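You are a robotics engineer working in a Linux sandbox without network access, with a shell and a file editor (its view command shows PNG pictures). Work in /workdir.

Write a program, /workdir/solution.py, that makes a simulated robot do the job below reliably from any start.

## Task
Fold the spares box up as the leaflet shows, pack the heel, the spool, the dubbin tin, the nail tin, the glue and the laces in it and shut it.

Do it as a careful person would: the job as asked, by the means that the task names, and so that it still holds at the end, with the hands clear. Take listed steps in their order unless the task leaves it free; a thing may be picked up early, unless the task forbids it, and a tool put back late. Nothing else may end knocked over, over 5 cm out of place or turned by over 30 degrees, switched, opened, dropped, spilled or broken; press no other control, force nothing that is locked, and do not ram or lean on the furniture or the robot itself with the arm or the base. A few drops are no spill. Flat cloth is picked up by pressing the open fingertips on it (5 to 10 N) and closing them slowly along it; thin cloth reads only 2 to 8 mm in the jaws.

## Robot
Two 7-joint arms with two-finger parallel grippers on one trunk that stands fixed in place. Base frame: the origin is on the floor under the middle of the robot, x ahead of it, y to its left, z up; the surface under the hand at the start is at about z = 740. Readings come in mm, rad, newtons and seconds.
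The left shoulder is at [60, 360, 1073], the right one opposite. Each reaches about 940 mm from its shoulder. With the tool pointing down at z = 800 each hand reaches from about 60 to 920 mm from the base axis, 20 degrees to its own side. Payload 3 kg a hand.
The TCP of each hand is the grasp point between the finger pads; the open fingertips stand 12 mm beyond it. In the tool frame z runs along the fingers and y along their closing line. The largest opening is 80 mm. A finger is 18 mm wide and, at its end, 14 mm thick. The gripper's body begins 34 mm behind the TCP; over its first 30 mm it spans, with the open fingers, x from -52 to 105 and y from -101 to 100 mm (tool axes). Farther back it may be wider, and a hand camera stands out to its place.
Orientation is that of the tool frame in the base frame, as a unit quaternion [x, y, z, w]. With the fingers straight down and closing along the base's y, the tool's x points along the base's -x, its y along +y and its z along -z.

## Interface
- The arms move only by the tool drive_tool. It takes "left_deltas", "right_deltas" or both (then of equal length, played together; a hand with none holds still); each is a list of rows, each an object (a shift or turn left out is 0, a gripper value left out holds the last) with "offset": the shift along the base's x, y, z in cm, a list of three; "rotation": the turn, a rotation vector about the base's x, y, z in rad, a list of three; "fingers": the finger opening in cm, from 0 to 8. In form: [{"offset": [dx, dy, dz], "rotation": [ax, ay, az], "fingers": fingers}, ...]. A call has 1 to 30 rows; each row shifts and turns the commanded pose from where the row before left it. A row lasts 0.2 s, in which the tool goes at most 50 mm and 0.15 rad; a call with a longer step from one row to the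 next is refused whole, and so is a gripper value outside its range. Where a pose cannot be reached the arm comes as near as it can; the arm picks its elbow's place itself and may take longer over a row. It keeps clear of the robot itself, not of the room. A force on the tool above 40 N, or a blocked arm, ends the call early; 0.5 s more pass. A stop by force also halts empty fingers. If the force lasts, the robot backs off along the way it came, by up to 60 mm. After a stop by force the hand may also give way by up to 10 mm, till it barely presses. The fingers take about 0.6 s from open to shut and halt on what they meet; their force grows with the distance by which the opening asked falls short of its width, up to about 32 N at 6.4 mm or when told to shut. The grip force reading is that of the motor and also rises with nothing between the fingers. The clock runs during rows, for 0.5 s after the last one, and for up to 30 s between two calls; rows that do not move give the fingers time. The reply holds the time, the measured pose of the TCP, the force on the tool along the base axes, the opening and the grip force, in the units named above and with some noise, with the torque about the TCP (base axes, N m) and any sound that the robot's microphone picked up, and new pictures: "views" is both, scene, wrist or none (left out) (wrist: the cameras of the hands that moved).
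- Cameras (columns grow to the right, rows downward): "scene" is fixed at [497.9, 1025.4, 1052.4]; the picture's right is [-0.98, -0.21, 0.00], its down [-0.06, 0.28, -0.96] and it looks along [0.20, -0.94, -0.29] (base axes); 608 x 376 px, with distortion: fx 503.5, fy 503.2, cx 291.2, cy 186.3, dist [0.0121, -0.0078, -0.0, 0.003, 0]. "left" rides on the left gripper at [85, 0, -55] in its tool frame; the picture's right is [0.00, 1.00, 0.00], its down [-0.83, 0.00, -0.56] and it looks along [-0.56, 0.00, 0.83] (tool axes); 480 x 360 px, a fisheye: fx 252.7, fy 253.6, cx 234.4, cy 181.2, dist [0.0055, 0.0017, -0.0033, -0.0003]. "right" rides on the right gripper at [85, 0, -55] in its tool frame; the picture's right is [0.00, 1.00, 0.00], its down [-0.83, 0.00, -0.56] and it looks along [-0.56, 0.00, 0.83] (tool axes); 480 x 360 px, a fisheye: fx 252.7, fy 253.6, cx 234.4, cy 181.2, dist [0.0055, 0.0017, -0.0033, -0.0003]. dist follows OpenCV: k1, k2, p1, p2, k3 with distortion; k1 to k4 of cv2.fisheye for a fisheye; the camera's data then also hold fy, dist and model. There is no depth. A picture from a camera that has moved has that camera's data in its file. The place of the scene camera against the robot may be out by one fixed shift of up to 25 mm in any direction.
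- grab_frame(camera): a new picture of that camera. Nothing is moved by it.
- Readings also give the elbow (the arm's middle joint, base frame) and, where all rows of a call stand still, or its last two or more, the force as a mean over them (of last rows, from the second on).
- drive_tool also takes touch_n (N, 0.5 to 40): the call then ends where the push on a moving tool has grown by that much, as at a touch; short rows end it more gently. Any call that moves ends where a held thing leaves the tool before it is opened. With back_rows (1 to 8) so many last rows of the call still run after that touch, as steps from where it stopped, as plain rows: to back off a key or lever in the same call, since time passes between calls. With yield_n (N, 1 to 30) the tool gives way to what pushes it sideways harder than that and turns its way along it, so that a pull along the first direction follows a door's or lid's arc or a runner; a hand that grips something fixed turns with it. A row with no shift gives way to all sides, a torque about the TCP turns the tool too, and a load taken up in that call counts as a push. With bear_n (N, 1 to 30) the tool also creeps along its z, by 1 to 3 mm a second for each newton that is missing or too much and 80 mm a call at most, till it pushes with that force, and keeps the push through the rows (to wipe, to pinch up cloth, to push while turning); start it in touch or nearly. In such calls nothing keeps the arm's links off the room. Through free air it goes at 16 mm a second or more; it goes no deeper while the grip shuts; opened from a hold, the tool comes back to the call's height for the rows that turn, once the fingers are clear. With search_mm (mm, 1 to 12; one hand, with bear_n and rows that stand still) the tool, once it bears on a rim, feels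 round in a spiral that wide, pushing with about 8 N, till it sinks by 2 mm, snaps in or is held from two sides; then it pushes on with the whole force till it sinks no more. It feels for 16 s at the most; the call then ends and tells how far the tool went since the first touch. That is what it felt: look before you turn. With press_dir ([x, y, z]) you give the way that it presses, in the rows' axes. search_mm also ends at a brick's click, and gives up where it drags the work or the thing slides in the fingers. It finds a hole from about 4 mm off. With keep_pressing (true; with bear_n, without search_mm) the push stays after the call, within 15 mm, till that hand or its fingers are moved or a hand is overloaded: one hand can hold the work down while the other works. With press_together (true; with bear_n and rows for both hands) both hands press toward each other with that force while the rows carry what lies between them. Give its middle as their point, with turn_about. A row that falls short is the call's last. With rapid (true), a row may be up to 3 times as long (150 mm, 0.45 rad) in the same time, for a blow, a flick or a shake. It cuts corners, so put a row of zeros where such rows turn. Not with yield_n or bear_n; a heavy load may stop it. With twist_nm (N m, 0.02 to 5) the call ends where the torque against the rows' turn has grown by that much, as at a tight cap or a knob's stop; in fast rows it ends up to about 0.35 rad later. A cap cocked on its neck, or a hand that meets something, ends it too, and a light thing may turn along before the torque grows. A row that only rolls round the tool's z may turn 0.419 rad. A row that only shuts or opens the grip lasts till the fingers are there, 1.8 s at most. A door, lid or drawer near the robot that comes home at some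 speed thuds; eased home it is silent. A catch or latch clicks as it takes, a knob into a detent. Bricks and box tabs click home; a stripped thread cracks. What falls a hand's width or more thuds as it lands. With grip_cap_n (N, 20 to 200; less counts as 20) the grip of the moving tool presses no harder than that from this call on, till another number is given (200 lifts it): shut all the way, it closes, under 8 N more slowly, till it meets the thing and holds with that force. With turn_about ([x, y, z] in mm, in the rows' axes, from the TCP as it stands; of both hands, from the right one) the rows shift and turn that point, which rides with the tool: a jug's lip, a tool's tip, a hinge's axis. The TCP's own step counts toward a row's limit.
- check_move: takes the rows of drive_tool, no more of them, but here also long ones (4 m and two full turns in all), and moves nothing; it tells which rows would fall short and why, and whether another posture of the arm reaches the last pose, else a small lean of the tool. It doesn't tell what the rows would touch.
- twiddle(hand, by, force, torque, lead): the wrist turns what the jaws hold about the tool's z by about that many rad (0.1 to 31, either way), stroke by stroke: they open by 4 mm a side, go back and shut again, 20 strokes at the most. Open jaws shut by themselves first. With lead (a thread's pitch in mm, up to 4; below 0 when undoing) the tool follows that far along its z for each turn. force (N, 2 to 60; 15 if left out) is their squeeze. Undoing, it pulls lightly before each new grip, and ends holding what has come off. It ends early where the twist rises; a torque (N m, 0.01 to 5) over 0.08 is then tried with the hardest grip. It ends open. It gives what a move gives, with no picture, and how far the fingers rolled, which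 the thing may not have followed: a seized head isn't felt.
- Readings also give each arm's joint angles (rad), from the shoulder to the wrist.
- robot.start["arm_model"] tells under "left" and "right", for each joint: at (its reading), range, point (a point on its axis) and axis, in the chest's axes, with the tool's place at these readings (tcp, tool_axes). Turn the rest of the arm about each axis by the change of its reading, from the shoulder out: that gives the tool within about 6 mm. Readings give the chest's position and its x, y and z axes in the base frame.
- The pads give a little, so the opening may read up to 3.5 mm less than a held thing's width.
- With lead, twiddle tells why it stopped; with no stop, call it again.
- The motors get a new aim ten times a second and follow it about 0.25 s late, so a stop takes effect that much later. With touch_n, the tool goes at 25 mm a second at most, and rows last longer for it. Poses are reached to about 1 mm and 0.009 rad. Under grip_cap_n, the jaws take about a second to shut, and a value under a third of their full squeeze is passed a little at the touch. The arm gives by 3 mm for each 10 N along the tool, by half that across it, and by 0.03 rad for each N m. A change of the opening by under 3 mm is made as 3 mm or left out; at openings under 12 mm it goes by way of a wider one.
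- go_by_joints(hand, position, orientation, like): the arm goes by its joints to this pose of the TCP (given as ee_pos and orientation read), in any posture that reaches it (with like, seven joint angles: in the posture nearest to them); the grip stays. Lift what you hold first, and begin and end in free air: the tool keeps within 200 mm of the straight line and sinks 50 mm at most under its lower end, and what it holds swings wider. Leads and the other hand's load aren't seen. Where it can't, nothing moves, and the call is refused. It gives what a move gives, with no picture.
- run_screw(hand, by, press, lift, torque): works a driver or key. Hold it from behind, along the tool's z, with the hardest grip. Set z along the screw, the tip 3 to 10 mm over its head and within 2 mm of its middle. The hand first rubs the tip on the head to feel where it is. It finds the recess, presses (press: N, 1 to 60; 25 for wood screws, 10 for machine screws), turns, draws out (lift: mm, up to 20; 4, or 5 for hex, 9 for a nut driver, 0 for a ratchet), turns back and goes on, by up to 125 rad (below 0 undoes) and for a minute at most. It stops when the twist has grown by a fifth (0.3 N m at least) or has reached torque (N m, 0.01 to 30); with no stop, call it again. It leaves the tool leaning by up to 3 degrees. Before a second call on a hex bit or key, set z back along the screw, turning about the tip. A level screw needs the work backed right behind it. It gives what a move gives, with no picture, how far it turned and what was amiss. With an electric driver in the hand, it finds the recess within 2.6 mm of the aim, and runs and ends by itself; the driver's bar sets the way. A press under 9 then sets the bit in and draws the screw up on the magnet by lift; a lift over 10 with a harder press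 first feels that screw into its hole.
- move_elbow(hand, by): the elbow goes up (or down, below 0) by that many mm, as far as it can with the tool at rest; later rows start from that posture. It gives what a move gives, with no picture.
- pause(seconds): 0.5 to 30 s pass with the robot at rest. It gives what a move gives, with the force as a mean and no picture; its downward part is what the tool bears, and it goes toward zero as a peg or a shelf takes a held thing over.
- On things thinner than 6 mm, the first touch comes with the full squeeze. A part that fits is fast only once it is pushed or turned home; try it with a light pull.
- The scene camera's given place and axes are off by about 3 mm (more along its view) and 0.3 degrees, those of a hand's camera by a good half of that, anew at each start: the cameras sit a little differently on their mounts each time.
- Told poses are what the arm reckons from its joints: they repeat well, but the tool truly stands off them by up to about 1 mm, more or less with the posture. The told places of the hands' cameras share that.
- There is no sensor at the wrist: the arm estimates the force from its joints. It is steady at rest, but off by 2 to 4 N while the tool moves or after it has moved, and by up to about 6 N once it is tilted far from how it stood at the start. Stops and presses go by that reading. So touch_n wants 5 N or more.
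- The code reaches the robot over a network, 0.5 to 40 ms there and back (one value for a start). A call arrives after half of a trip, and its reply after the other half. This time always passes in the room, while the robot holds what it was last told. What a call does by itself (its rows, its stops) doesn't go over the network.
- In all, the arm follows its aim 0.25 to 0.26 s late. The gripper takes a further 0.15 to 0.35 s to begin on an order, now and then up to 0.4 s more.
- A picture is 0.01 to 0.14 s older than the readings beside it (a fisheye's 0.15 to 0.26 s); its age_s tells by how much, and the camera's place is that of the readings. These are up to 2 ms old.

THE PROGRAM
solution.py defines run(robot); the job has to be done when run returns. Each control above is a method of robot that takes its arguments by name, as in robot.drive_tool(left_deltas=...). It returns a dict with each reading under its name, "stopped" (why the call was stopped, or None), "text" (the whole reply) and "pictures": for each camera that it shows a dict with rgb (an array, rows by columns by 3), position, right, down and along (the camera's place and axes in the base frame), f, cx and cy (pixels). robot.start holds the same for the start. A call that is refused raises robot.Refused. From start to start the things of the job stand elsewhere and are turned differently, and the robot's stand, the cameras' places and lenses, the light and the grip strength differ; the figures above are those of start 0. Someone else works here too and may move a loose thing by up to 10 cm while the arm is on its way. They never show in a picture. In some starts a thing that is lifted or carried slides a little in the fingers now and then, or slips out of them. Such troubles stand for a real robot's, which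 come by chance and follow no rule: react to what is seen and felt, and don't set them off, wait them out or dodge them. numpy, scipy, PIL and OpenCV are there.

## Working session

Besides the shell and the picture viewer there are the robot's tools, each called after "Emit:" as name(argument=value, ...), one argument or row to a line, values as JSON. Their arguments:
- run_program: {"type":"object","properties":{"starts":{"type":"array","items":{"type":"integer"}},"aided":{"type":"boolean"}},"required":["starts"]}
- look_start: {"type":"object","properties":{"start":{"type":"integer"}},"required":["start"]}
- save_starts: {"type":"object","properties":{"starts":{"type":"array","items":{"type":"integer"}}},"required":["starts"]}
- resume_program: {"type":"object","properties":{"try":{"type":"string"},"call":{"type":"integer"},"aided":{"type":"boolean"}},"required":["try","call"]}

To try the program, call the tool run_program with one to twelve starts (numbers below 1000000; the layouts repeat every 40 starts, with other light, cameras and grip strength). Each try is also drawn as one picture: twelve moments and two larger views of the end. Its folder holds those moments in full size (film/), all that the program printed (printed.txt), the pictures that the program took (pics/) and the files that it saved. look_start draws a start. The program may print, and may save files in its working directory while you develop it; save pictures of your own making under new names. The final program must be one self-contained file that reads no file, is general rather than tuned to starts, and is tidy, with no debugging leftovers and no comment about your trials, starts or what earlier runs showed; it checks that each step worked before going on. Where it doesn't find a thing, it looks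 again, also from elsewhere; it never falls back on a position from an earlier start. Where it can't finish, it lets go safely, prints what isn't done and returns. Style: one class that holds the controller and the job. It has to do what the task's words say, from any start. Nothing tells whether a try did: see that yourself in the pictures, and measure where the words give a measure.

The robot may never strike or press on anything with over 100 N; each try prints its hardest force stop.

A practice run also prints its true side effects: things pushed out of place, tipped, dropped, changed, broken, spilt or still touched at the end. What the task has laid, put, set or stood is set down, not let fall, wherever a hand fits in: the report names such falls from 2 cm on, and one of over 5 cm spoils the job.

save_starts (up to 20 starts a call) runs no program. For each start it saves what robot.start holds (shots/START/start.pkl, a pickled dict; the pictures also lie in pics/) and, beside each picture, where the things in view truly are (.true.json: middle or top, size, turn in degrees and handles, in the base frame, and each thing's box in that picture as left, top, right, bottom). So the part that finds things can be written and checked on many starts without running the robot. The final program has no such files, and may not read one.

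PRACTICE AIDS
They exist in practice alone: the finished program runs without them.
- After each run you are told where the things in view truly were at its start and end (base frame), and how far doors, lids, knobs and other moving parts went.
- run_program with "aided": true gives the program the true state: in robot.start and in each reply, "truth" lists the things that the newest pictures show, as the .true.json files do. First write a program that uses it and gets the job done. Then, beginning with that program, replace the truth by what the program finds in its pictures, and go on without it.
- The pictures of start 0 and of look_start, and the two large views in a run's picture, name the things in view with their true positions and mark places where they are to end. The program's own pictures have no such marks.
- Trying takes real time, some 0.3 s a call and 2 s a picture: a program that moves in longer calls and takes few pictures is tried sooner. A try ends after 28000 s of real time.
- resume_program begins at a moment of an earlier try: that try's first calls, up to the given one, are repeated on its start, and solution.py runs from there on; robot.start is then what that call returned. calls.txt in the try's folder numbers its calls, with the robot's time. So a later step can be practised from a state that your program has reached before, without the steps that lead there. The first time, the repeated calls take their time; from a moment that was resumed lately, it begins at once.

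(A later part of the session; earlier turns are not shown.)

```bash
cd /workdir && cat motion.py vision.py
```

```text
class BoxPacker:
    def __init__(self, robot):
        self.robot = robot
        self.reading = robot.start
        self.origin, self.axes = TABLE * Z, np.eye(3)
        self.aim = {hand: self.measured(hand) for hand in SIDE}
        self.pressing = set()
        self.grey = {}
        self.mount = {hand: np.zeros(6) for hand in SIDE}
        self.shape = None
        self.places = {}
        self.packed = []
        self.holding = None
        self.table_edge = self.leaflet = self.clutter = None

    # Moving

    def measured(self, hand):
        return np.array(self.reading[f'{hand}_ee_pos']), Rotation.from_quat(self.reading[f'{hand}_orientation']).as_matrix()

    def to_base(self, pose):
        return self.origin + self.axes @ pose[0], self.axes @ pose[1]

    def to_box(self, pose):
        return self.axes.T @ (pose[0] - self.origin), self.axes.T @ pose[1]

    def pose(self, hand):
        return self.to_box(self.aim[hand])

    def force(self, hand):
        return self.axes.T @ self.reading[f'{hand}_ft_force']

    def opening(self, hand):
        return self.reading[f'{hand}_width']

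    def cut_up(self, ways, pace, swing):
        """Cuts the hands' ways into rows, in step: for each row and hand a base-frame pose and an opening or None."""
        rows, last = [], dict(self.aim)
        for poses in zip(*ways.values()):
            legs = {}
            for hand, pose in zip(ways, poses):
                place, axes = self.to_base(pose)
                legs[hand] = place - last[hand][0], Rotation.from_matrix(axes @ last[hand][1].T).as_rotvec(), (*pose, None)[2]
            count = max(1, *(int(np.ceil(max(np.linalg.norm(shift) / pace, np.linalg.norm(spin) / swing)))
                             for shift, spin, _ in legs.values()))
            rows += [{hand: (last[hand][0] + shift * share, Rotation.from_rotvec(spin * share).as_matrix() @ last[hand][1], jaws)
                      for hand, (shift, spin, jaws) in legs.items()} for share in np.arange(1, count + 1) / count]
            last = rows[-1]
        return rows

    def drive(self, ways, pace=45.0, swing=0.14, jaws=None, rest=0, **options):
        """Takes each hand through its poses, at pace mm and swing rad a row. Tells whether a touch ended the move."""
        rows = self.cut_up(ways, pace, swing)
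        rows += rows[-1:] * rest
        while rows:
            deltas = {f'{hand}_deltas': [] for hand in ways}
            for row in rows[:30]:
                for hand, (place, axes, opening) in row.items():
                    delta = {'offset': list((place - self.aim[hand][0]) / 10),
                             'rotation': list(Rotation.from_matrix(axes @ self.aim[hand][1].T).as_rotvec())}
                    if opening is not None or jaws is not None:
                        delta['fingers'] = (jaws if opening is None else opening) / 10
                    deltas[f'{hand}_deltas'].append(delta)
                    self.aim[hand] = place, axes
            self.reading = self.robot.drive_tool(**deltas, **options)
            stop = self.reading['stopped']
            short = [hand for hand in set(ways) - self.pressing if np.linalg.norm(self.aim[hand][0] - self.measured(hand)[0]) > 14]
            if stop or short or 'bear_n' in options:
                self.aim.update({hand: self.measured(hand) for hand in ways})
            if not stop:
                if short and 'bear_n' not in options:
                    raise RuntimeError(f'the {short[0]} hand fell short of its pose')
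                rows = rows[30:]
            elif 'as was asked' in stop:
                return True
            elif 'left the tool' in stop and not self.holding:
                rows = rows[int(stop.split('row ')[1].split()[0]):]
            else:
                raise RuntimeError(stop)
        return False

    def move(self, hand, *poses, **options):
        return self.drive({hand: poses}, **options)

    def shift(self, hand, shift, **options):
        return self.move(hand, shifted(self.pose(hand), shift), **options)

    def stay(self, hand, rows, **options):
        self.shift(hand, 0, rest=rows, **options)

    def travel(self, goals, height=130.0, **options):
        """Takes hands up, across and down to their goals. A lone hand crosses in its own lane, clear of the other."""
        for hand in self.pressing & set(goals):
            self.release(hand)
        ways = {}
        for hand, (place, axes) in goals.items():
            start, start_axes = self.pose(hand)
            top, side = max(height, place[2]), SIDE[hand]
            yaws = [(np.degrees(np.arctan2(-each[1, 0], -each[0, 0])) + 180 + 45 * side) % 360 - 180 - 45 * side
                    for each in (start_axes, axes)]
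            if abs(yaws[1] - yaws[0]) > 120:
                halfway = posture(np.mean(yaws))
            else:
                halfway = Rotation.from_matrix([start_axes, axes]).mean().as_matrix()
            begin, end = vec(*start[:2], max(top, start[2])), vec(*place[:2], top)
            corners = [begin.copy(), end.copy()]
            if len(goals) == 1 and np.linalg.norm((place - start)[:2]) > 70 and abs(place[0] - start[0]) > 40:
                lane = side * self.pose(LEFT if hand == RIGHT else RIGHT)[0][1] + 260
                for corner in corners:
                    corner[1] = side * max(lane, side * corner[1])
            way = [(begin, start_axes), (corners[0], start_axes), (sum(corners) / 2, halfway), (corners[1], axes), (end, axes), (place, axes)]
            ways[hand] = way
        moving = [i for i in range(6) if i in (2, 3, 5) or any(
            np.linalg.norm(way[i][0] - (way[i - 1] if i else self.pose(hand))[0]) > 1 for hand, way in ways.items())]
        self.drive({hand: [way[i] for i in moving] for hand, way in ways.items()}, **options)

    def press(self, hand, newtons):
        """Bears straight down and keeps the push up while the other hand works."""
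        self.stay(hand, 3, bear_n=newtons, keep_pressing=True, press_dir=[0, 0, -1])
        self.pressing.add(hand)

    def release(self, hand, way=30 * Z):
        self.shift(hand, way, rest=1)
        self.aim[hand] = self.measured(hand)
        self.pressing.discard(hand)

    def withdraw(self):
        """Sets down what is held, and draws both hands out from under any panel and up."""
        if self.holding:
            self.holding = None
            self.shift(RIGHT, -Z * max(self.pose(RIGHT)[0][2] - 16, 0), pace=5, touch_n=6)
            self.stay(RIGHT, 3, jaws=min(self.opening(RIGHT) + 10, 80))
        for hand in sorted(SIDE, key=lambda each: each in self.pressing):
            if hand in self.pressing:
                self.release(hand)
            if self.pose(hand)[0][2] < 125:
                self.stay(hand, 2, jaws=min(self.opening(hand) + 12, 80))
                self.shift(hand, -self.pose(hand)[1][:, 2] * 60, pace=12)
                self.shift(hand, Z * max(150 - self.pose(hand)[0][2], 0))

    # Seeing

    def develop(self, hand, reply):
        """A hand camera's picture with its colours taken against the table's grey and the hand itself masked out."""
        picture = dict(reply['pictures'][hand], hand=hand)
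        rgb = cv2.GaussianBlur(picture['rgb'].astype(np.float32), (0, 0), 0.8) + 6
        red, green, blue = np.log(rgb).transpose(2, 0, 1)
        hue = np.dstack([red - blue, green - (red + blue) / 2])
        axes = np.array([picture['right'], picture['down'], picture['along']])
        rows, columns = np.indices(red.shape)
        clear = np.hypot((columns - picture['cx']) / picture['f'], (rows - picture['cy']) / picture['fy']) < 1.0
        half = self.reading[f'{hand}_width'] / 2
        fingers = [[(x, sign * (half + y), z) for x in (-13, 13) for y, z in ((-2, 14), (14, 14), (30, -22), (30, -36), (-2, -36))]
                   for sign in (1, -1)]
        body = [(22, y, -31) for y in range(-110, 111, 10)] + [(22, y, -80) for y in range(110, -111, -10)]
        view = np.array([[0, 1, 0], [-0.83, 0, -0.56], [-0.56, 0, 0.83]])
        parts = [project(picture, picture['position'] + (np.array(part) - (85, 0, -55)) @ view.T @ axes, np.zeros(6))
                 for part in (*fingers, body)]
        clear &= ~fill(red.shape, [cv2.convexHull(part.astype(np.float32))[:, 0] for part in parts[:2]] + parts[2:])
        if hand not in self.grey:
            grey = vec(-0.1, 0.02)
            for reach in (0.2, 0.16, 0.12, 0.08, 0.08):
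                grey = np.median(hue[clear & (np.linalg.norm(hue - grey, axis=2) < reach)], axis=0)
            self.grey[hand] = grey
        warm, tint = (hue - self.grey[hand]).transpose(2, 0, 1)
        picture.update(clear=clear, warm=warm, tint=tint, light=(red + green + blue) / 3,
                       brown=rgb[..., 0] - rgb[..., 2] * np.exp(self.grey[hand][0]),
                       card=(warm > 0.28) & (warm < 1.0) & (np.abs(tint - 0.08 * warm) < 0.1))
        return picture

    def pixels(self, picture, points):
        return project(picture, points, self.mount[picture['hand']])

    def mismatch(self, pictures, shape):
        """The share by which the folded blank's silhouette and the card in the pictures differ."""
        under, upper, _ = folded(shape)
        wrong = seen = 0
        for picture in pictures:
            card, clear = picture['card'][::2, ::2], picture['clear'][::2, ::2]
            drawn = fill(card.shape, np.split(self.pixels(picture, (under + upper) / 2) / 2, RIM_ENDS))
            wrong += np.count_nonzero((drawn ^ card) & clear)
            seen += np.count_nonzero(card & clear)
        return wrong / max(seen, 1)

    def outline_matches(self, picture, shape, reach):
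        """Pairs the silhouette's points with the card's edge nearby: point numbers, normals and pixels found."""
        under, upper, normals = folded(shape)
        low, high = self.pixels(picture, under), self.pixels(picture, upper)
        drawn = fill(picture['card'].shape, np.split(low, RIM_ENDS) + np.split(high, RIM_ENDS))
        along = np.vstack([np.roll(part, -1, axis=0) - part for part in np.split(high, RIM_ENDS)])
        across = along[:, ::-1] * (1, -1) / (np.linalg.norm(along, axis=1, keepdims=True) + 1e-9)
        across *= np.sign(np.sum(across * (self.pixels(picture, upper + normals) - high), axis=1, keepdims=True))
        on_top = np.sum((high - low) * across, axis=1) > 0
        steps = np.arange(-reach - 2, reach + 2.1, 0.5)
        lines = np.where(on_top[:, None], high, low)[:, None] + steps[:, None] * across[:, None]
        brown, card = sample(picture['brown'], lines), sample(picture['card'], lines)
        drop = (brown[:, 2:-6] - brown[:, 6:-2]) * (card[:, :-8] > 0.5) * (card[:, 8:] < 0.5)
        weight = np.maximum(drop - 0.6 * drop.max(axis=1, keepdims=True), 0)
        offset = weight @ steps[4:-4] / (weight.sum(axis=1) + 1e-9)
        good = (normals.any(axis=1) & (drop.max(axis=1) > 6) & (sample(picture['clear'], lines).min(axis=1) > 0.9)
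                & (sample(drawn, lines)[:, steps >= 2.5].max(axis=1) < 0.5))
        found = lines[:, len(steps) // 2] + offset[:, None] * across
        return np.flatnonzero(good) + len(under) * on_top[good], across[good], found[good]

    def refine(self, pictures, shape, creases, calibrate=False):
        """Least squares on the silhouette's edges for the box's place, the named creases and the cameras' mounts."""
        keys = ['x', 'y', 'yaw', *creases]
        first = np.concatenate([[shape[key] for key in keys], self.mount[LEFT], self.mount[RIGHT]])
        spread = np.concatenate([[20, 20, 5], [8] * len(creases), 2 * ([3, 3, 4, 0.4, 0.4, 0.4] if calibrate else [1e-3] * 6)])
        count = len(first) if calibrate else len(keys)

        def unpack(values):
            return {**shape, **dict(zip(keys, values))}, {LEFT: values[-12:-6], RIGHT: values[-6:]}

        def misses(values, matches):
            trial, mount = unpack(values)
            points = np.vstack(folded(trial)[:2])
            return np.concatenate([np.sum((project(picture, points[index], mount[picture['hand']]) - found) * across, axis=1)
                                   for picture, (index, across, found) in zip(pictures, matches)])

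        values = first.copy()
        for reach in (9, 9, 6, 4, 3, 3) if calibrate else (6, 4, 3, 3):
            matches = [self.outline_matches(picture, unpack(values)[0], reach) for picture in pictures]
            miss = misses(values, matches)
            slope = np.array([misses(values + 0.05 * step, matches) - miss for step in np.eye(len(values))[:count]]).T / 0.05
            weighted = slope.T / (1 + (4 * miss / reach) ** 2) / 4
            firmness = spread[:count] ** -2.0
            values[:count] -= np.linalg.solve(weighted @ slope + np.diag(firmness), weighted @ miss + firmness * (values - first)[:count])
            self.mount = unpack(values.copy())[1]
        return unpack(values)[0], misses(values, matches)

    def top_view(self, picture, image, height=0.0):
        """An image laid out on a level plane, on the grid of the table's map."""
        return sample(image, self.pixels(picture, MAP + height * Z))

    def first_guess(self, pictures):
        """The flat blank's rough place, from the largest patch of card on the table."""
        card = sum(self.top_view(picture, picture['card'] & picture['clear']) for picture in pictures) > 0.5
        count, labels, stats, _ = cv2.connectedComponentsWithStats(card.astype(np.uint8))
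        if count < 2:
            return None
        middle = MAP[labels == 1 + np.argmax(stats[1:, cv2.CC_STAT_AREA])].mean(axis=0)
        guesses = [dict(dict.fromkeys(CREASES, 0.0), x=middle[0] + 55 * sin(yaw), y=middle[1] - 55 * cos(yaw), yaw=yaw)
                   for yaw in range(-160, 181, 20)]
        guesses.sort(key=lambda guess: self.mismatch(pictures, guess))
        fits = [descend(lambda shape: self.mismatch(pictures, shape), guess, {'x': 16, 'y': 16, 'yaw': 6}, 3) for guess in guesses[:3]]
        return min(fits, key=lambda fit: fit[0])[1]

    def photograph(self, views, jaws=0):
        """Takes the hands to their views, each a base-frame place and a yaw, and a picture from each."""
        goals = {hand: self.to_box((vec(x, y, TABLE + z), posture(yaw))) for hand, (x, y, z, yaw) in views.items()}
        self.travel(goals, jaws=jaws, rest=2)
        return [self.develop(hand, self.robot.grab_frame(camera=hand)) for hand in views]

    def photograph_box(self, shape, aside=0):
        x = np.clip(shape['x'], 480, 600) + aside
        behind, height = (300, 270) if shape['inner wall'] > 70 else (240, 230)
        return self.photograph({LEFT: (x, shape['y'] + behind, height, -90), RIGHT: (x, shape['y'] - 200, 230, 90)})

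    def adopt(self, shape, misses):
        """Takes a fitted shape as the box's, if enough of its outline was found where it should be."""
        if len(misses) < 90 or np.median(np.abs(misses)) > 0.8:
            return False
        self.shape, self.origin, self.axes = shape, vec(shape['x'], shape['y'], TABLE), turn(Z, shape['yaw'])
        return True

    def locate(self, expected):
        """Finds the box's place and the angles of its creases; expected holds what the last step should have made."""
        hoped = {**self.shape, **expected}
        creases = [name for name in CREASES if name in expected or abs(self.shape[name]) > 4]
        steps = {'x': 4, 'y': 4, 'yaw': 2, **dict.fromkeys(creases, 8)}
        for aside in (0, -60, 60):
            pictures = self.photograph_box(hoped, aside)
            fits = [descend(lambda shape: self.mismatch(pictures, shape), guess, steps, 2) for guess in (hoped, self.shape)]
            shape, misses = self.refine(pictures, min(fits, key=lambda fit: fit[0])[1], creases)
            if self.adopt(shape, misses):
                return pictures
            hoped = {**hoped, 'x': shape['x'], 'y': shape['y'], 'yaw': shape['yaw']}
        raise RuntimeError("the box can't be made out")

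    def survey(self):
        """Finds the blank, the table's edge, the leaflet and the spares, and calibrates both cameras on the blank."""
        first = [self.develop(hand, self.robot.start) for hand in SIDE]
        pictures = first
        for aside in (0, -60, 60):
            guess = self.first_guess(pictures)
            x, y = (min(guess['x'], 600), guess['y']) if guess else (550, 200)
            wide = self.photograph({LEFT: (x - 40 + aside, y + 60, 260, 0), RIGHT: (560 + aside, -300, 300, 90)}, jaws=80)
            pictures = wide
            guess = self.first_guess(wide)
            if guess:
                pictures = wide + self.photograph_box(guess, aside)
                if self.adopt(*self.refine(pictures, guess, [], calibrate=True)):
                    break
        else:
            raise RuntimeError("the blank can't be found")
        self.map_table(*wide)
        for name in SPARES:
            self.spot(name, [wide[1], pictures[3], first[1], wide[0]])

    def background(self, picture, key, height=0.0):
        """A level view of one of a picture's channels, where it is valid, and the local median there."""
        seen = self.top_view(picture, picture['clear'], height) > 0.9
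        view = self.top_view(picture, picture[key], height)
        level = np.median(view[seen])
        coarse = np.clip(np.where(seen, view - level, 0) * 80 + 128, 0, 255).astype(np.uint8)
        return view, seen, (cv2.medianBlur(coarse, 61) - 128.0) / 80 + level

    def map_table(self, left, right):
        """The table's front edge, the leaflet's outline, and what lies or can't be seen on the right."""
        light, seen, usual_light = self.background(right, 'light')
        warm, _, usual_warm = self.background(right, 'warm')
        strip = (MAP[0, :, 1] > -420) & (MAP[0, :, 1] < -120)
        step = sum(np.median(np.abs(view[4:, strip] - view[:-4, strip]), axis=1) for view in (light, warm))
        step *= (MAP[2:-2, 0, 0] < 540) & (seen[2:-2, strip].mean(axis=1) > 0.6)
        self.table_edge = MAP[np.flatnonzero(step > min(0.12, 0.5 * step.max())).max(), 0, 0]
        odd = (np.abs(light - usual_light) > 0.15) | (np.abs(warm - usual_warm) > 0.12)
        self.clutter = odd | ~seen | (MAP[..., 0] < self.table_edge)

        light, warm = (self.top_view(left, left[key]) for key in ('light', 'warm'))
        plain = (self.top_view(left, left['clear']) > 0.9) & (np.abs(warm - 0.05) < 0.2) & (MAP[..., 0] > self.table_edge + 20)
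        table = np.median(light[plain & (MAP[..., 0] < self.table_edge + 320)])
        white = plain & (light > table + 0.22) & (MAP[..., 0] > self.table_edge + 280)
        white = cv2.morphologyEx(white.astype(np.uint8), cv2.MORPH_OPEN, np.ones((3, 3)))
        count, labels, stats, _ = cv2.connectedComponentsWithStats(cv2.morphologyEx(white, cv2.MORPH_CLOSE, np.ones((7, 7))))
        if count < 2:
            raise RuntimeError("the leaflet can't be found")
        self.leaflet = cv2.convexHull(MAP[labels == 1 + np.argmax(stats[1:, cv2.CC_STAT_AREA])][:, :2].astype(np.float32))

    def colour_of(self, name, picture, height):
        """Where a level view shows the colour of a spare, and where it shows anything at all."""
        light, seen, usual = self.background(picture, 'light', height)
        warm, tint = (self.top_view(picture, picture[key], height) for key in ('warm', 'tint'))
        return seen & {
            'heel': (light < usual - 0.35) & (np.abs(warm - 0.1) < 0.28) & (np.abs(tint + 0.04) < 0.11),
            'glue': (warm > 0.7) & (tint > 0.2),
            'laces': warm < -0.46,
            'dubbin tin': (tint > 0.13) & (warm < 0.35),
            'nail tin': (tint < -0.12) & (warm > 0.3),
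            'spool': (light > usual + 0.2) & (np.abs(warm - 0.1) < 0.2) & (np.abs(tint) < 0.08),
        }[name], seen

    def find(self, name, picture, height=1.5):
        """The best fit of a spare's silhouette to a patch of its colour: the share that differs, its place and yaw."""
        outline, heights = np.array(SPARES[name][0], float), SPARES[name][1]
        colour, seen = self.colour_of(name, picture, height)
        count, labels, stats, _ = cv2.connectedComponentsWithStats(cv2.morphologyEx(colour.astype(np.uint8), cv2.MORPH_CLOSE, np.ones((5, 5))))
        camera = picture['position'] + self.mount[picture['hand']][:3] @ [picture['right'], picture['down'], picture['along']]
        above = camera[2] - TABLE - height
        area = cv2.contourArea(outline.astype(np.float32)) / CELL ** 2
        fits = [(1.0, None, 0.0)]
        for label in 1 + np.flatnonzero((stats[1:, cv2.CC_STAT_AREA] > 0.3 * area) & (stats[1:, cv2.CC_STAT_AREA] < 2.5 * area)):
            cells = MAP[labels == label][:, :2]
            corner = cells.mean(axis=0) - 60
            patch = fill((120, 120), [cv2.convexHull((cells - corner).astype(np.float32))[:, 0]])
            valid = sample(seen, (np.dstack(np.indices((120, 120))) + corner[::-1] - MAP[0, 0, 1::-1]) / CELL) > 0.5

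            def differ(fit):
                points = outline @ turn(Z, fit['yaw'])[:2, :2].T + (fit['x'], fit['y']) - camera[:2]
                points = np.vstack([points * above / (above - z) for z in heights]) + camera[:2] - corner
                drawn = fill(patch.shape, [cv2.convexHull(points.astype(np.float32))[:, 0]])
                return (np.count_nonzero((drawn ^ patch) & valid) + 0.2 * np.count_nonzero(drawn & ~valid)) / np.count_nonzero(drawn | patch)

            x, y = camera[:2] + (corner + 60 - camera[:2]) * (1 - np.mean(heights) / above)
            guess = min(({'x': x, 'y': y, 'yaw': yaw} for yaw in range(0, 360, 15)), key=differ)
            share, fit = descend(differ, guess, {'x': 2, 'y': 2, 'yaw': 8}, 2)
            place = vec(fit['x'], fit['y'], TABLE)
            taken = any(np.linalg.norm(place - other[0]) < 20 for each, other in self.places.items() if each != name and name == 'spool')
            if place[0] > self.table_edge and not taken and cv2.pointPolygonTest(self.leaflet, tuple(place[:2]), False) < 0:
                fits.append((share, place, fit['yaw']))
        return min(fits, key=lambda fit: fit[0])

    def spot(self, name, pictures):
        """Notes where the pictures show a spare, and tells whether they do."""
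        share, place, yaw = min((self.find(name, picture) for picture in pictures), key=lambda fit: fit[0])
        if share < 0.25:
            self.places[name] = place, yaw
        return share < 0.25

    def view_of(self, place, height):
        """The right hand's view of a place, drawn in to where the arm reaches."""
        offset = place - RIGHT_SHOULDER
        x, y, _ = RIGHT_SHOULDER + offset * min(1, (REACH - 30) / np.linalg.norm(offset))
        return {RIGHT: (min(x, self.leaflet[:, 0, 0].min() - 70), y, height, 90)}

    def sight(self, name):
        """Finds a spare from close above. Where it isn't any more, the right hand searches the table."""
        lookouts = [vec(x, y, TABLE) for y in (-250, -50, -400) for x in (self.table_edge + 100, self.table_edge + 320)]
        for _ in range(len(lookouts) + 3):
            if name in self.places:
                before = self.places.pop(name)[0]
                if self.spot(name, self.photograph(self.view_of(before, 130), jaws=80)):
                    if np.linalg.norm(self.places[name][0] - before) < 30:
                        return
            elif lookouts:
                self.spot(name, self.photograph(self.view_of(lookouts.pop(0), 280), jaws=80))
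        raise RuntimeError(f"the {name} can't be found")
```

```bash
cd /workdir && cat job.py
```

```text
    # Handling the spares

    def best_grasp(self, name):
        """The roomiest grasp of a spare that the arm reaches: its base-frame pose, width and whether it suits the box."""
        place, yaw = self.places[name]
        outline = np.array(SPARES[name][0], float)
        others = [vec(1e4, 1e4)]
        for other, (middle, other_yaw) in self.places.items():
            if other != name:
                others += list((middle + rim(SPARES[other][0])[0] @ turn(Z, other_yaw).T)[:, :2])
        if self.shape['inner wall'] > 70:
            others += list((self.origin + rim(both_halves([(110, 84), (110, -84)]))[0] @ self.axes.T)[:, :2])
        inward = (RIGHT_SHOULDER - place) / np.linalg.norm(RIGHT_SHOULDER - place)
        beyond = max(np.linalg.norm(RIGHT_SHOULDER - place) - REACH, 0)
        options = []
        for twist in range(0, 360, 15 if len(outline) > len(HEEL) else 90):
            heading = (yaw + twist + 60) % 360 - 60
            width = np.ptp(outline @ vec(-sin(twist), cos(twist)))
            along, across = turn(Z, heading).T[:2]
            lean = np.degrees(np.arcsin(min(beyond / (WRIST * abs(along @ inward) + 1e-6), 1)))
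            if heading > 200 or lean > 28:
                continue
            grip = place + Z * (SPARES[name][1][1] / 2 + 11.5)
            axes = posture(heading, lean, along * np.sign(along @ inward))
            fingers = [(place + across * sign * (width / 2 + 13.5))[:2] for sign in (1, -1)]
            room = np.linalg.norm(np.array(others)[:, None] - fingers, axis=2).min() - 11
            hull = grip + HAND_HULL @ axes.T
            room = min(room, *(-cv2.pointPolygonTest(self.leaflet, (x - 0.5 * (z - TABLE), y), True) - 8 for x, y, z in hull))
            suits = lean < 1 and width < 52
            options.append((min(room, 8) + 3 * suits - 0.1 * lean - 0.01 * abs(heading - 90), (grip, axes), width, suits))
        if not options:
            raise RuntimeError(f'the {name} is out of reach')
        return max(options, key=lambda option: option[0])[1:]

    def pick(self, name):
        """Grasps a spare and lifts it just clear of the others. Tells whether the grasp suits the box."""
        self.sight(name)
        pose, width, suits = self.best_grasp(name)
        pose = self.to_box(pose)
        self.travel({RIGHT: shifted(pose, 26 * Z)}, height=110, jaws=min(width + 16, 80))
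        if self.move(RIGHT, pose, pace=5, touch_n=8):
            raise RuntimeError(f'a finger landed on something beside the {name}')
        self.stay(RIGHT, 4, jaws=0, grip_cap_n=22)
        if self.opening(RIGHT) < 12:
            raise RuntimeError(f'the {name} was not between the fingers')
        self.holding = name
        self.shift(RIGHT, 30 * Z, pace=15)
        return suits

    def carry(self, *poses):
        self.move(RIGHT, *poses, pace=30)
        if self.opening(RIGHT) < 12:
            raise RuntimeError(f'the {self.holding} slipped out')

    def set_down(self, pose):
        """Lowers the held spare till it stands, lets go and lifts the hand."""
        self.carry(shifted(pose, 13 * Z))
        self.shift(RIGHT, -15 * Z, pace=3, touch_n=6)
        self.places[self.holding] = self.to_base(pose)[0] * (1, 1, 0) + TABLE * Z, self.places[self.holding][1]
        self.holding = None
        self.stay(RIGHT, 2, jaws=min(self.opening(RIGHT) + 9, 80))
        self.shift(RIGHT, 100 * Z)

    def work_area(self, goal):
        """The distance of each cell of the map from where the blank and the fingers pass on the way to goal and there."""
        swept = both_halves([(170, 350), (170, -250), (30, -215)])
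        worked = both_halves([(235, 350), (235, -110), (175, -255), (35, -255), (35, -305)])
        start = vec(self.shape['x'], self.shape['y'], self.shape['yaw'])
        stations = [(swept, start + (vec(*goal, 0) - start) * share) for share in np.linspace(0, 1, 9)] + [(worked, (*goal, 0))]
        polygons = [(np.array(outline) @ turn(Z, yaw)[:2, :2].T + (x, y) - MAP[0, 0, :2])[:, ::-1] / CELL for outline, (x, y, yaw) in stations]
        return cv2.distanceTransform((~fill(MAP.shape[:2], polygons)).astype(np.uint8), cv2.DIST_L2, 5) * CELL

    def park(self, name, keep_off):
        """Sets the held spare down on the nearest free patch of table."""
        room = cv2.distanceTransform((~self.clutter).astype(np.uint8), cv2.DIST_L2, 5) * CELL
        for other, (middle, _) in self.places.items():
            if other != name:
                room = np.minimum(room, np.linalg.norm(MAP - middle, axis=2) - 33)
        allowed = ((keep_off > 45) & (np.linalg.norm(MAP - RIGHT_SHOULDER, axis=2) < REACH - 40) & (MAP[..., 0] > self.table_edge + 45)
                   & (MAP[..., 1] > -400) & (MAP[..., 1] < -150))
        cost = np.linalg.norm(MAP - self.places[name][0], axis=2) + 30 * np.maximum(52 - room, 0)
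        spot = MAP[allowed][np.argmin(cost[allowed])]
        here, axes = self.pose(RIGHT)
        there = self.to_box((spot, axes))[0] + here[2] * Z
        self.carry((there, axes))
        self.set_down((there - 30 * Z, axes))

    def persist(self, action, tries=4):
        """Runs an action again, after drawing the hands back, as long as it is cut short."""
        for remaining in reversed(range(tries)):
            try:
                return action()
            except RuntimeError:
                if not remaining:
                    raise
                if self.opening(RIGHT) < 12:
                    self.holding = None
                self.withdraw()

    def clear_work_area(self, goal):
        """Moves the spares that lie on the blank or in its way aside."""
        keep_off = self.work_area(goal)

        def in_the_way(name):
            return sample(keep_off, ((self.places[name][0] - MAP[0, 0])[1::-1] / CELL)[None, None])[0, 0] < 36

        def move_aside(name):
            self.pick(name)
            self.park(name, keep_off)
            self.sight(name)
            if in_the_way(name):
                raise RuntimeError(f'the {name} is still in the way')

        for name in SPARES:
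            if name not in self.places:
                self.sight(name)
        for name in sorted(filter(in_the_way, SPARES), key=lambda each: self.places[each][0][1]):
            self.persist(lambda: move_aside(name))

    def pack(self, name):
        """Carries a spare low over the table, over the wall and down to its place in the box."""
        _, (_, height), slot, yaw = SPARES[name]
        while not self.pick(name):
            self.park(name, self.work_area(self.origin[:2] + (0, 90)))
        start, axes = self.pose(RIGHT)
        goal = vec(*slot, height / 2 + 11.5 + CARD), posture(yaw)
        outside = [point for point in np.linspace(start, vec(*slot, start[2]), 30) if abs(point[0]) > 175 or point[1] < -150]
        gate = outside[-1] if outside else start
        self.carry((gate, goal[1] if outside else axes), (gate + 36 * Z, goal[1] if outside else axes), (vec(*slot, start[2] + 36), goal[1]))
        self.set_down(goal)
        self.sight(name)
        place = self.to_box((self.places[name][0], np.eye(3)))[0]
        if np.linalg.norm(place[:2] - slot) > 12:
            raise RuntimeError(f'the {name} is not in its place')
        self.packed.append(name)

    # Folding

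    def step(self, what, action, expected, done):
        """Does a step and looks at the box, up to three times, till done says that the step has worked."""
        for _ in range(3):
            try:
                action()
            except RuntimeError as trouble:
                print(f'While trying to {what}: {trouble}')
                self.withdraw()
            self.locate(expected)
            if done(self.shape):
                return
        raise RuntimeError(f"couldn't {what}")

    def hold_down(self, hand, spot):
        """Pins the bottom to the table with shut fingertips, the hand leaning to its own side."""
        self.travel({hand: at(vec(*spot, 14), posture(-90 * SIDE[hand], 20, V * SIDE[hand]))}, jaws=0)
        self.shift(hand, -25 * Z, pace=3, touch_n=5)
        self.press(hand, 18)

    def bite(self, poses, outs, newtons):
        """Sets pads on the end faces of flat panels and squeezes. Gives each hand's height error and the squeeze in mm."""
        self.travel({hand: shifted(pose(-4.5), 6 * Z) for hand, pose in poses.items()}, height=130, jaws=50)
        lift = {}
        for hand, pose in poses.items():
            touched = self.move(hand, shifted(pose(-4.5), -2.5 * Z), pace=2, touch_n=5)
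            lift[hand] = Z * (max((self.pose(hand)[0] - pose(-4.5)[0])[2], -0.6) + 0.1 if touched else 0.5)
        self.drive({hand: [shifted(pose(-4.5), lift[hand])] for hand, pose in poses.items()}, pace=8, rest=2)
        idle, squeeze = {hand: self.force(hand) for hand in poses}, 2.0
        for _ in range(5):
            self.drive({hand: [shifted(pose(squeeze), lift[hand])] for hand, pose in poses.items()}, pace=2.5, rest=2)
            missing = newtons - np.mean([(self.force(hand) - idle[hand]) @ outs[hand] for hand in poses])
            if missing < 1.5:
                return lift, squeeze
            squeeze += np.clip(missing / 3.5, 0.5, 2)
        raise RuntimeError('the pads found no edge to bite on')

    def peel_ears(self, su, goal=None):
        """Clamps one side's ears between both hands and lifts their ends by friction; with a goal, takes the blank there."""
        names = {hand: f"{'near' if su < 0 else 'far'} {'back' if side > 0 else 'front'} ear" for hand, side in SIDE.items()}
        begin = {hand: self.shape[name] * (self.shape[name] > 5) for hand, name in names.items()}

        def on_ear(hand, angle, squeeze):
            out = V * SIDE[hand]
            return pad(arc(vec(su * 144, 0, 1.5) + out * 83.3, out, max(angle, begin[hand]), EAR - squeeze), out, 50)

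        lift, squeeze = self.bite({hand: lambda squeeze, hand=hand: on_ear(hand, 0, squeeze) for hand in SIDE},
                                  {hand: V * side for hand, side in SIDE.items()}, 10)

        def ways(angles):
            return {hand: [shifted(on_ear(hand, angle, squeeze), lift[hand]) for angle in angles] for hand in SIDE}

        self.drive(ways([4]), pace=2.5)
        if goal is not None:
            stations = [(self.origin + (vec(*goal, TABLE) - self.origin) * share, turn(Z, self.shape['yaw'] * (1 - share)))
                        for share in np.linspace(0, 1, 9)[1:]]
            self.drive({hand: [self.to_box((origin + axes @ way[0][0], axes @ way[0][1])) for origin, axes in stations]
                        for hand, way in ways([4]).items()}, pace=8, swing=0.03, rest=1)
            self.origin, self.axes = stations[-1]
            self.shape.update(x=goal[0], y=goal[1], yaw=0.0)
        self.drive(ways(np.linspace(9, 39, 7)), pace=3, rest=2)
        self.drive({hand: [shifted(self.pose(hand), V * side * 25)] for hand, side in SIDE.items()}, pace=8)

    def fold_ears(self, hand):
        """Wedges the fingers under the ears on the hand's side and folds them far over, so that they spring back upright."""
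        sv, holder = SIDE[hand], LEFT if hand == RIGHT else RIGHT
        out = V * sv
        self.hold_down(holder, (0, -30 * sv))
        for su, name in ((-1, 'near'), (1, 'far')):
            if self.shape[f"{name} {'back' if sv > 0 else 'front'} ear"] > 75:
                continue

            def ways(angles):
                return [wedge(vec(su * 133, 83.3 * sv, 1.5), out, EAR - np.interp(angle, (14, 45), (1, 0)), -90 * sv, angle, 12,
                              np.interp(angle, (12, 30, 70), (4, 9, 18))) for angle in angles]

            self.travel({hand: shifted(ways([12])[0], out * 8)}, height=110, jaws=0)
            self.move(hand, *ways((12, 20, 30, 40, 50, 60, 70, 78)), pace=6)
            self.move(hand, *ways(np.linspace(89, 165, 8)), pace=10, rest=20 if sv > 0 else 2)
            self.move(hand, *ways(np.linspace(148, 80, 5)), pace=14)
            self.shift(hand, out * 20 + 60 * Z)
        self.travel({hand: at(vec(0, 240 * sv, 150), posture(-45 * sv))})

    def raise_side(self, su):
        """Starts a side by pushing on its ear's edge, then wedges it upright."""
        hand, out = LEFT if su > 0 else RIGHT, U * su
        self.hold_down(*((RIGHT, (-20, 0)) if su > 0 else (LEFT, (25, 35))))

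        def on_ear(angle, gap=0):
            edge = arc(vec(su * 111.5, su * 81, 1.5), out, angle, 50.5 + gap, -np.interp(angle, (0, 60), (25, 35)))
            return at(edge + out * FINGER, posture(0, 12, V * su))

        def under(angle):
            return wedge(vec(su * 111.5, su * 45, 1.5), out, 52.7, 0, angle, np.interp(angle, (40, 90), (18, 10)), np.interp(angle, (18, 60), (8, 12)))

        self.travel({hand: on_ear(0, 10)}, height=120, jaws=0)
        self.move(hand, *map(on_ear, np.linspace(0, 60, 11)), pace=6, rest=2)
        self.move(hand, on_ear(40, 10), on_ear(20, 25), pace=12)
        self.move(hand, shifted(under(18), out * 12 + 25 * Z), shifted(under(18), out * 8))
        self.move(hand, *map(under, (18, 25, 30, 40, 50, 60, 70, 78, 85, 92, 96)), pace=6, rest=10)
        self.shift(hand, out * 50, pace=12)
        self.travel({hand: at(vec(su * 100, su * 240, 150), posture(-45 * su))})

    def raise_front(self):
        """Curls the front's end up by friction, gets the fingers under it and pushes the front wall upright."""
        crease = vec(0, -86.5, 1.5)

        def on_end(angle, squeeze):
            return pad(arc(vec(0, -143.5, 1.5), -V, angle, 53.8 - squeeze), -V, 50)

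        self.hold_down(LEFT, (25, 35))
        if self.shape['front wall'] + self.shape['wall top'] + self.shape['inner wall'] < 15:
            lift, squeeze = self.bite({RIGHT: lambda squeeze: on_end(0, squeeze)}, {RIGHT: -V}, 7)
            self.move(RIGHT, *(shifted(on_end(angle, squeeze), lift[RIGHT]) for angle in np.linspace(5, 58, 12)), pace=3, rest=2)
            self.shift(RIGHT, -40 * V, pace=8)
        self.travel({RIGHT: shifted(wedge(crease, -V, 111, -90, 7, 10, 8.8), -8 * V)}, height=90, jaws=0)
        self.move(RIGHT, *(wedge(crease, -V, radius, -90, angle, lean, 6 + 0.4 * angle) for angle, radius, lean in
                           ((7, 108, 10), (12, 106, 12), (17, 104, 16), (23, 102, 24), (30, 101, 35))), pace=5)
        self.move(RIGHT, *(flank(arc(crease, -V, angle, radius), -V, -90, lean) for angle, radius, lean in
                           ((35, 80, 35), (50, 75, 35), (70, 73, 28), (85, 73, 20), (96, 73, 15))), pace=8, rest=16)
        self.shift(RIGHT, -75 * V + 10 * Z, pace=12)
        self.shift(RIGHT, -30 * V + 60 * Z)

    def close_sides(self):
        """Drags both sides upright by an ear each, and leaves the left hand's body bearing on the back ears."""
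        def on_back_ear(angle, up):
            return at(arc(vec(110.5, 86, 1.5), U, angle, 50.5, -38.5) + up * Z, posture(-90, np.clip(92 - angle, 0, 22), U), vec(0, 72, -34))

        def on_front_ear(angle, up):
            return at(arc(vec(-110.5, -84, 1.5), -U, angle, 50.5, -38.5) + up * Z, posture(90, 20, -U), vec(0, 3, 12))

        self.travel({LEFT: on_back_ear(45, 5)}, height=120, jaws=0)
        self.travel({RIGHT: on_front_ear(45, 5)}, height=120, jaws=0)
        for angles in ((45, 50, 55, 60), (65, 70, 75), (80, 86, 92)):
            self.drive({LEFT: [on_back_ear(angle, np.interp(angle, (45, 50, 80, 92), (2, -2, -3.5, -2.5))) for angle in angles],
                        RIGHT: [on_front_ear(angle, np.interp(angle, (45, 50, 70, 92), (2, -1.5, -2, 1))) for angle in angles]},
                       pace=4, swing=0.04, rest=2)
        self.press(LEFT, 20)
        self.shift(RIGHT, -10 * U + 25 * Z, pace=10)
        self.shift(RIGHT, -20 * U + 60 * Z)

    def roll_front(self):
        """Rolls the inner wall over the front ears, squeezes it to the front wall and presses its tabs home."""
        def inner_finger(v, z, opening, lean):
            return *at(vec(0, v, z), posture(0, lean, -V), TIP + V * opening / 2), opening

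        def outer_finger(opening, lean):
            return *at(vec(0, -88.5, 22), posture(0, lean, -V), TIP - V * opening / 2), opening

        self.close_sides()
        self.travel({RIGHT: inner_finger(-175, 66, 50, 12)[:2]}, jaws=50, grip_cap_n=200)
        self.move(RIGHT, *(inner_finger(*point) for point in
                           ((-135, 72, 50, 12), (-105, 84, 50, 12), (-80, 88, 52, 12), (-54, 80, 56, 10), (-37, 62, 56, 6), (-36, 47, 54, 2))), pace=6)
        self.move(RIGHT, *(inner_finger(*point) for point in ((-44, 34, 45, 0), (-53, 29, 36, -2), (-59, 27, 28.5, -3))), pace=3, rest=2)
        for opening, lean in ((22, -2), (17, 1), (12, 4)):
            self.move(RIGHT, outer_finger(opening, lean), pace=1.5, swing=0.02, rest=1)
        self.stay(RIGHT, 2, jaws=0)
        for lean in (8, -6, 0) * 4:
            self.move(RIGHT, outer_finger(self.opening(RIGHT) - 1, lean)[:2], pace=1.5, swing=0.03, rest=2)
            if self.opening(RIGHT) < 10:
                break
        self.move(RIGHT, outer_finger(9, 0)[:2], swing=0.03, rest=2)
        self.shift(RIGHT, -10 * Z, pace=1.5, touch_n=20)
        self.stay(RIGHT, 3, jaws=40)
        self.shift(RIGHT, 50 * Z)
        self.stay(RIGHT, 3, jaws=0)
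        self.move(RIGHT, at(vec(0, -78, 64), posture(0, 10, -V)))
        self.shift(RIGHT, -14 * Z, pace=2, touch_n=20)
        self.move(RIGHT, at(vec(0, -90, 110), posture(0)), at(vec(0, -200, 150), posture(0)))

    def pinch_front(self, yaw):
        self.travel({RIGHT: (vec(0, -83, 40), posture(yaw))}, jaws=36)
        self.stay(RIGHT, 3, jaws=0, grip_cap_n=200)
        if self.opening(RIGHT) < 5:
            raise RuntimeError('the front wall is not between the fingers')

    def let_front_go(self):
        self.stay(RIGHT, 3, jaws=36)
        self.shift(RIGHT, 90 * Z)

    def loosen_lid(self):
        """Draws the tray to the middle, tips it to get under the lid, and creases the back wall so that the lid floats."""
        def tipped(angle):
            edge, axes = vec(0, -88, 0), turn(U, angle)
            return edge + axes @ (vec(0, -83, 40) - edge), axes @ posture(0)

        def under(share):
            return wedge(arc(arc(BACK_CREASE, V, 37 * share, WALL), V, 64 * share, LID), V, TUCK, -90, 70 * share, 35, 22)

        self.pinch_front(0)
        way = -self.origin[1] * V
        self.shift(RIGHT, way, pace=12, rest=1)
        self.origin = self.origin + self.axes @ way
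        self.shape.update(x=self.origin[0], y=self.origin[1])
        self.move(RIGHT, tipped(7), tipped(14), swing=0.03, rest=2)
        self.travel({LEFT: shifted(under(0.15), 35 * V)}, height=120, jaws=0)
        self.move(LEFT, under(0.15), pace=10)
        self.move(RIGHT, tipped(7), tipped(0), swing=0.03, rest=2)
        self.move(LEFT, *map(under, np.linspace(0.23, 1, 10)), pace=10, rest=17)
        self.move(LEFT, *map(under, np.linspace(0.88, 0.3, 6)), pace=15)
        self.shift(LEFT, 70 * V - 10 * Z, pace=15)
        self.let_front_go()

    def fold_tuck(self, hand, crease, out, yaw, most, spot, holder_axes):
        """Puts the fingers under a wing or the flap of the floating lid, pins the lid and folds that tuck over to most."""
        holder = LEFT if hand == RIGHT else RIGHT

        def ways(angles):
            return [wedge(crease, out, TUCK, yaw, angle, np.interp(angle, (40, 100), (25, 15)), np.interp(angle, (25, 70), (12, 14))) for angle in angles]

        under = flank(crease + out * (TUCK - 7) + 17 * sin(25) * Z, out, yaw, 25)
        self.travel({hand: shifted(under, out * 22 + 3 * Z)}, height=120, jaws=0)
        self.move(hand, under, pace=8)
        self.travel({holder: at(vec(*spot, 45), holder_axes)}, height=110, jaws=0)
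        self.move(holder, at(vec(*spot, 6), holder_axes), pace=5)
        self.press(holder, 18)
        self.move(hand, *ways((30, 35, 40, 50, 60, 70, 78)), pace=5)
        self.move(hand, *ways(np.linspace(78, most, 8)[1:]), pace=9, rest=22)
        self.move(hand, *ways(np.linspace(most, 70, 6)[1:]), pace=14)
        self.shift(hand, out * 15 + 70 * Z)
        self.release(holder)
        self.shift(holder, 70 * Z)

    def raise_back(self):
        """Stands the back wall up, the right hand holding the tray."""
        self.pinch_front(180)
        self.travel({LEFT: shifted(under_lid(11, 0, 35, 20), 45 * V)}, height=230, jaws=0)
        self.move(LEFT, *(under_lid(*point) for point in
                          ((11, 0, 35, 20), (20, 5, 35, 20), (30, 10, 35, 20), (40, 13, 35, 20), (50, 15, 35, 22), (60, 17, 32, 22),
                           (70, 18, 28, 22), (80, 19, 25, 22), (90, 20, 22, 22))), pace=10, rest=15)
        self.move(LEFT, under_lid(70, 12, 28, 22), under_lid(50, 5, 35, 22), pace=15)
        self.shift(LEFT, 50 * V, pace=15)
        self.let_front_go()

    def shut(self):
        """The left hand brings the lid down while the right holds the box, then tucks the springy flap in, which keeps it shut."""
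        self.travel({RIGHT: at(vec(0, -78, 76), posture(90, 53, -V))}, jaws=60)
        self.shift(RIGHT, -20 * Z, pace=3, touch_n=5)
        self.press(RIGHT, 18)
        now = self.shape['back wall'] + self.shape['lid']
        way = [point for point in ((11, 0, 40, 12), (30, 2, 40, 12), (45, 5, 40, 14), (60, 8, 35, 20), (75, 10, 30, 24), (90, 18, 30, 24))]
        way = way[max(sum(point[0] + point[1] < now for point in way) - 1, 0):] + [(90, 30, 30, 24), (90, 42, 30, 24)]
        self.travel({LEFT: shifted(under_lid(*way[0]), 45 * V)}, height=270, jaws=0)
        self.move(LEFT, *(under_lid(*point) for point in way), pace=12)
        self.move(LEFT, *(on_lid(46, 137, yaw, 30) for yaw in (-90, -60, -30, 0)), on_lid(40, 120, 0, 33, 40), on_lid(38, 110, 0, 33, 80),
                  on_lid(35, 60, 0, 33, 80), astride(32, 8), astride(28, 6), astride(28), pace=8, rest=2)
        self.shift(RIGHT, 9 * Z, rest=1)
        self.release(RIGHT, -45 * V)
        start = on_flap(28, 40)
        self.move(RIGHT, (vec(0, -135, start[0][2]), start[1]), start)
        way = ((28, 55), (28, 70), (28, 85), (27, 106), (22, 106), (17, 106), (15, 107, 25), (13, 107, 20), (11, 107, 16))
        self.drive({LEFT: [astride(point[0]) for point in way], RIGHT: [on_flap(*point) for point in way]}, pace=3, rest=2)
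        self.shift(RIGHT, -40 * V + 10 * Z, pace=10)
        self.move(LEFT, *map(astride, (7, 3, -1, -4)), pace=3, rest=10)
        self.shift(LEFT, 8 * V + 5 * Z, pace=3)
        self.shift(LEFT, 10 * V + 20 * Z, pace=4)
        self.shift(LEFT, 100 * V + 140 * Z)

    # The job

    def fold_box(self):
        furthest = self.leaflet[:, 0, 0].min() - 236
        goal = min(np.clip(self.table_edge + 160, 526, 620), furthest), 110.0
        self.clear_work_area(goal)
        self.locate({})
        for su, name, to in ((-1, 'near', goal), (1, 'far', None)):
            ears = [f'{name} front ear', f'{name} back ear']
            self.step(f'lift the {name} ears', lambda: self.peel_ears(su, to), dict.fromkeys(ears, 14),
                      lambda shape: min(shape[ear] for ear in ears) > 9)
        for hand, end in ((RIGHT, 'front'), (LEFT, 'back')):
            ears = [f'near {end} ear', f'far {end} ear']
            self.step(f'fold the {end} ears', lambda: self.fold_ears(hand), dict.fromkeys(ears, 90),
                      lambda shape: min(shape[ear] for ear in ears) > 75)
        for su, name in ((1, 'far side'), (-1, 'near side')):
            self.step(f'raise the {name}', lambda: self.raise_side(su), {name: 53}, lambda shape: shape[name] > 44)
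        self.step('raise the front wall', self.raise_front, {'front wall': 47, 'wall top': 16, 'inner wall': 10},
                  lambda shape: shape['front wall'] > 35)
        self.step('lock the front wall', self.roll_front, {'front wall': 90, 'wall top': 81, 'inner wall': 98, 'near side': 89, 'far side': 89},
                  lambda shape: min(shape[name] for name in ('front wall', 'near side', 'far side')) > 80)
        self.step('loosen the lid', self.loosen_lid, {'back wall': 15, 'lid': 0}, lambda shape: shape['back wall'] + shape['lid'] > 8)
        for name, rests, tuck in (('near wing', 95, (RIGHT, vec(-107, 250, 1.5), -U, 0, 172, (40, 215), posture(0, 20, U))),
                                  ('far wing', 95, (LEFT, vec(107, 245, 1.5), U, 0, 172, (-40, 190), posture(-90, 25, -V))),
                                  ('flap', 60, (LEFT, vec(0, 303, 1.5), V, -90, 105, (0, 200), posture(90, 25, -V)))):
            self.step(f'fold the {name}', lambda: self.fold_tuck(*tuck), {name: rests, 'lid': 0}, lambda shape: shape[name] > rests - 10)
        self.step('raise the back wall', self.raise_back, {'back wall': 43, 'lid': 6}, lambda shape: shape['back wall'] > 28)

    def run(self):
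        stages = [('find the things', self.survey), ('fold the box', self.fold_box)]
        stages += [(f'pack the {name}', lambda name=name: self.persist(lambda: self.pack(name))) for name in SPARES]
        stages += [('look at the box', lambda: self.locate({})),
                   ('shut the box', lambda: self.step('shut the lid', self.shut, {'back wall': 88, 'lid': 93, 'flap': 86},
                                                      lambda shape: shape['back wall'] > 80 and shape['back wall'] + shape['lid'] > 172))]
        for index, (_, stage) in enumerate(stages):
            try:
                stage()
            except (RuntimeError, self.robot.Refused) as trouble:
                print(f"Stopped: {trouble}. Not done: {', '.join(what for what, _ in stages[index:])}.")
                self.withdraw()
                return
        print('The box is folded, packed and shut.')


def run(robot):
    BoxPacker(robot).run()
```

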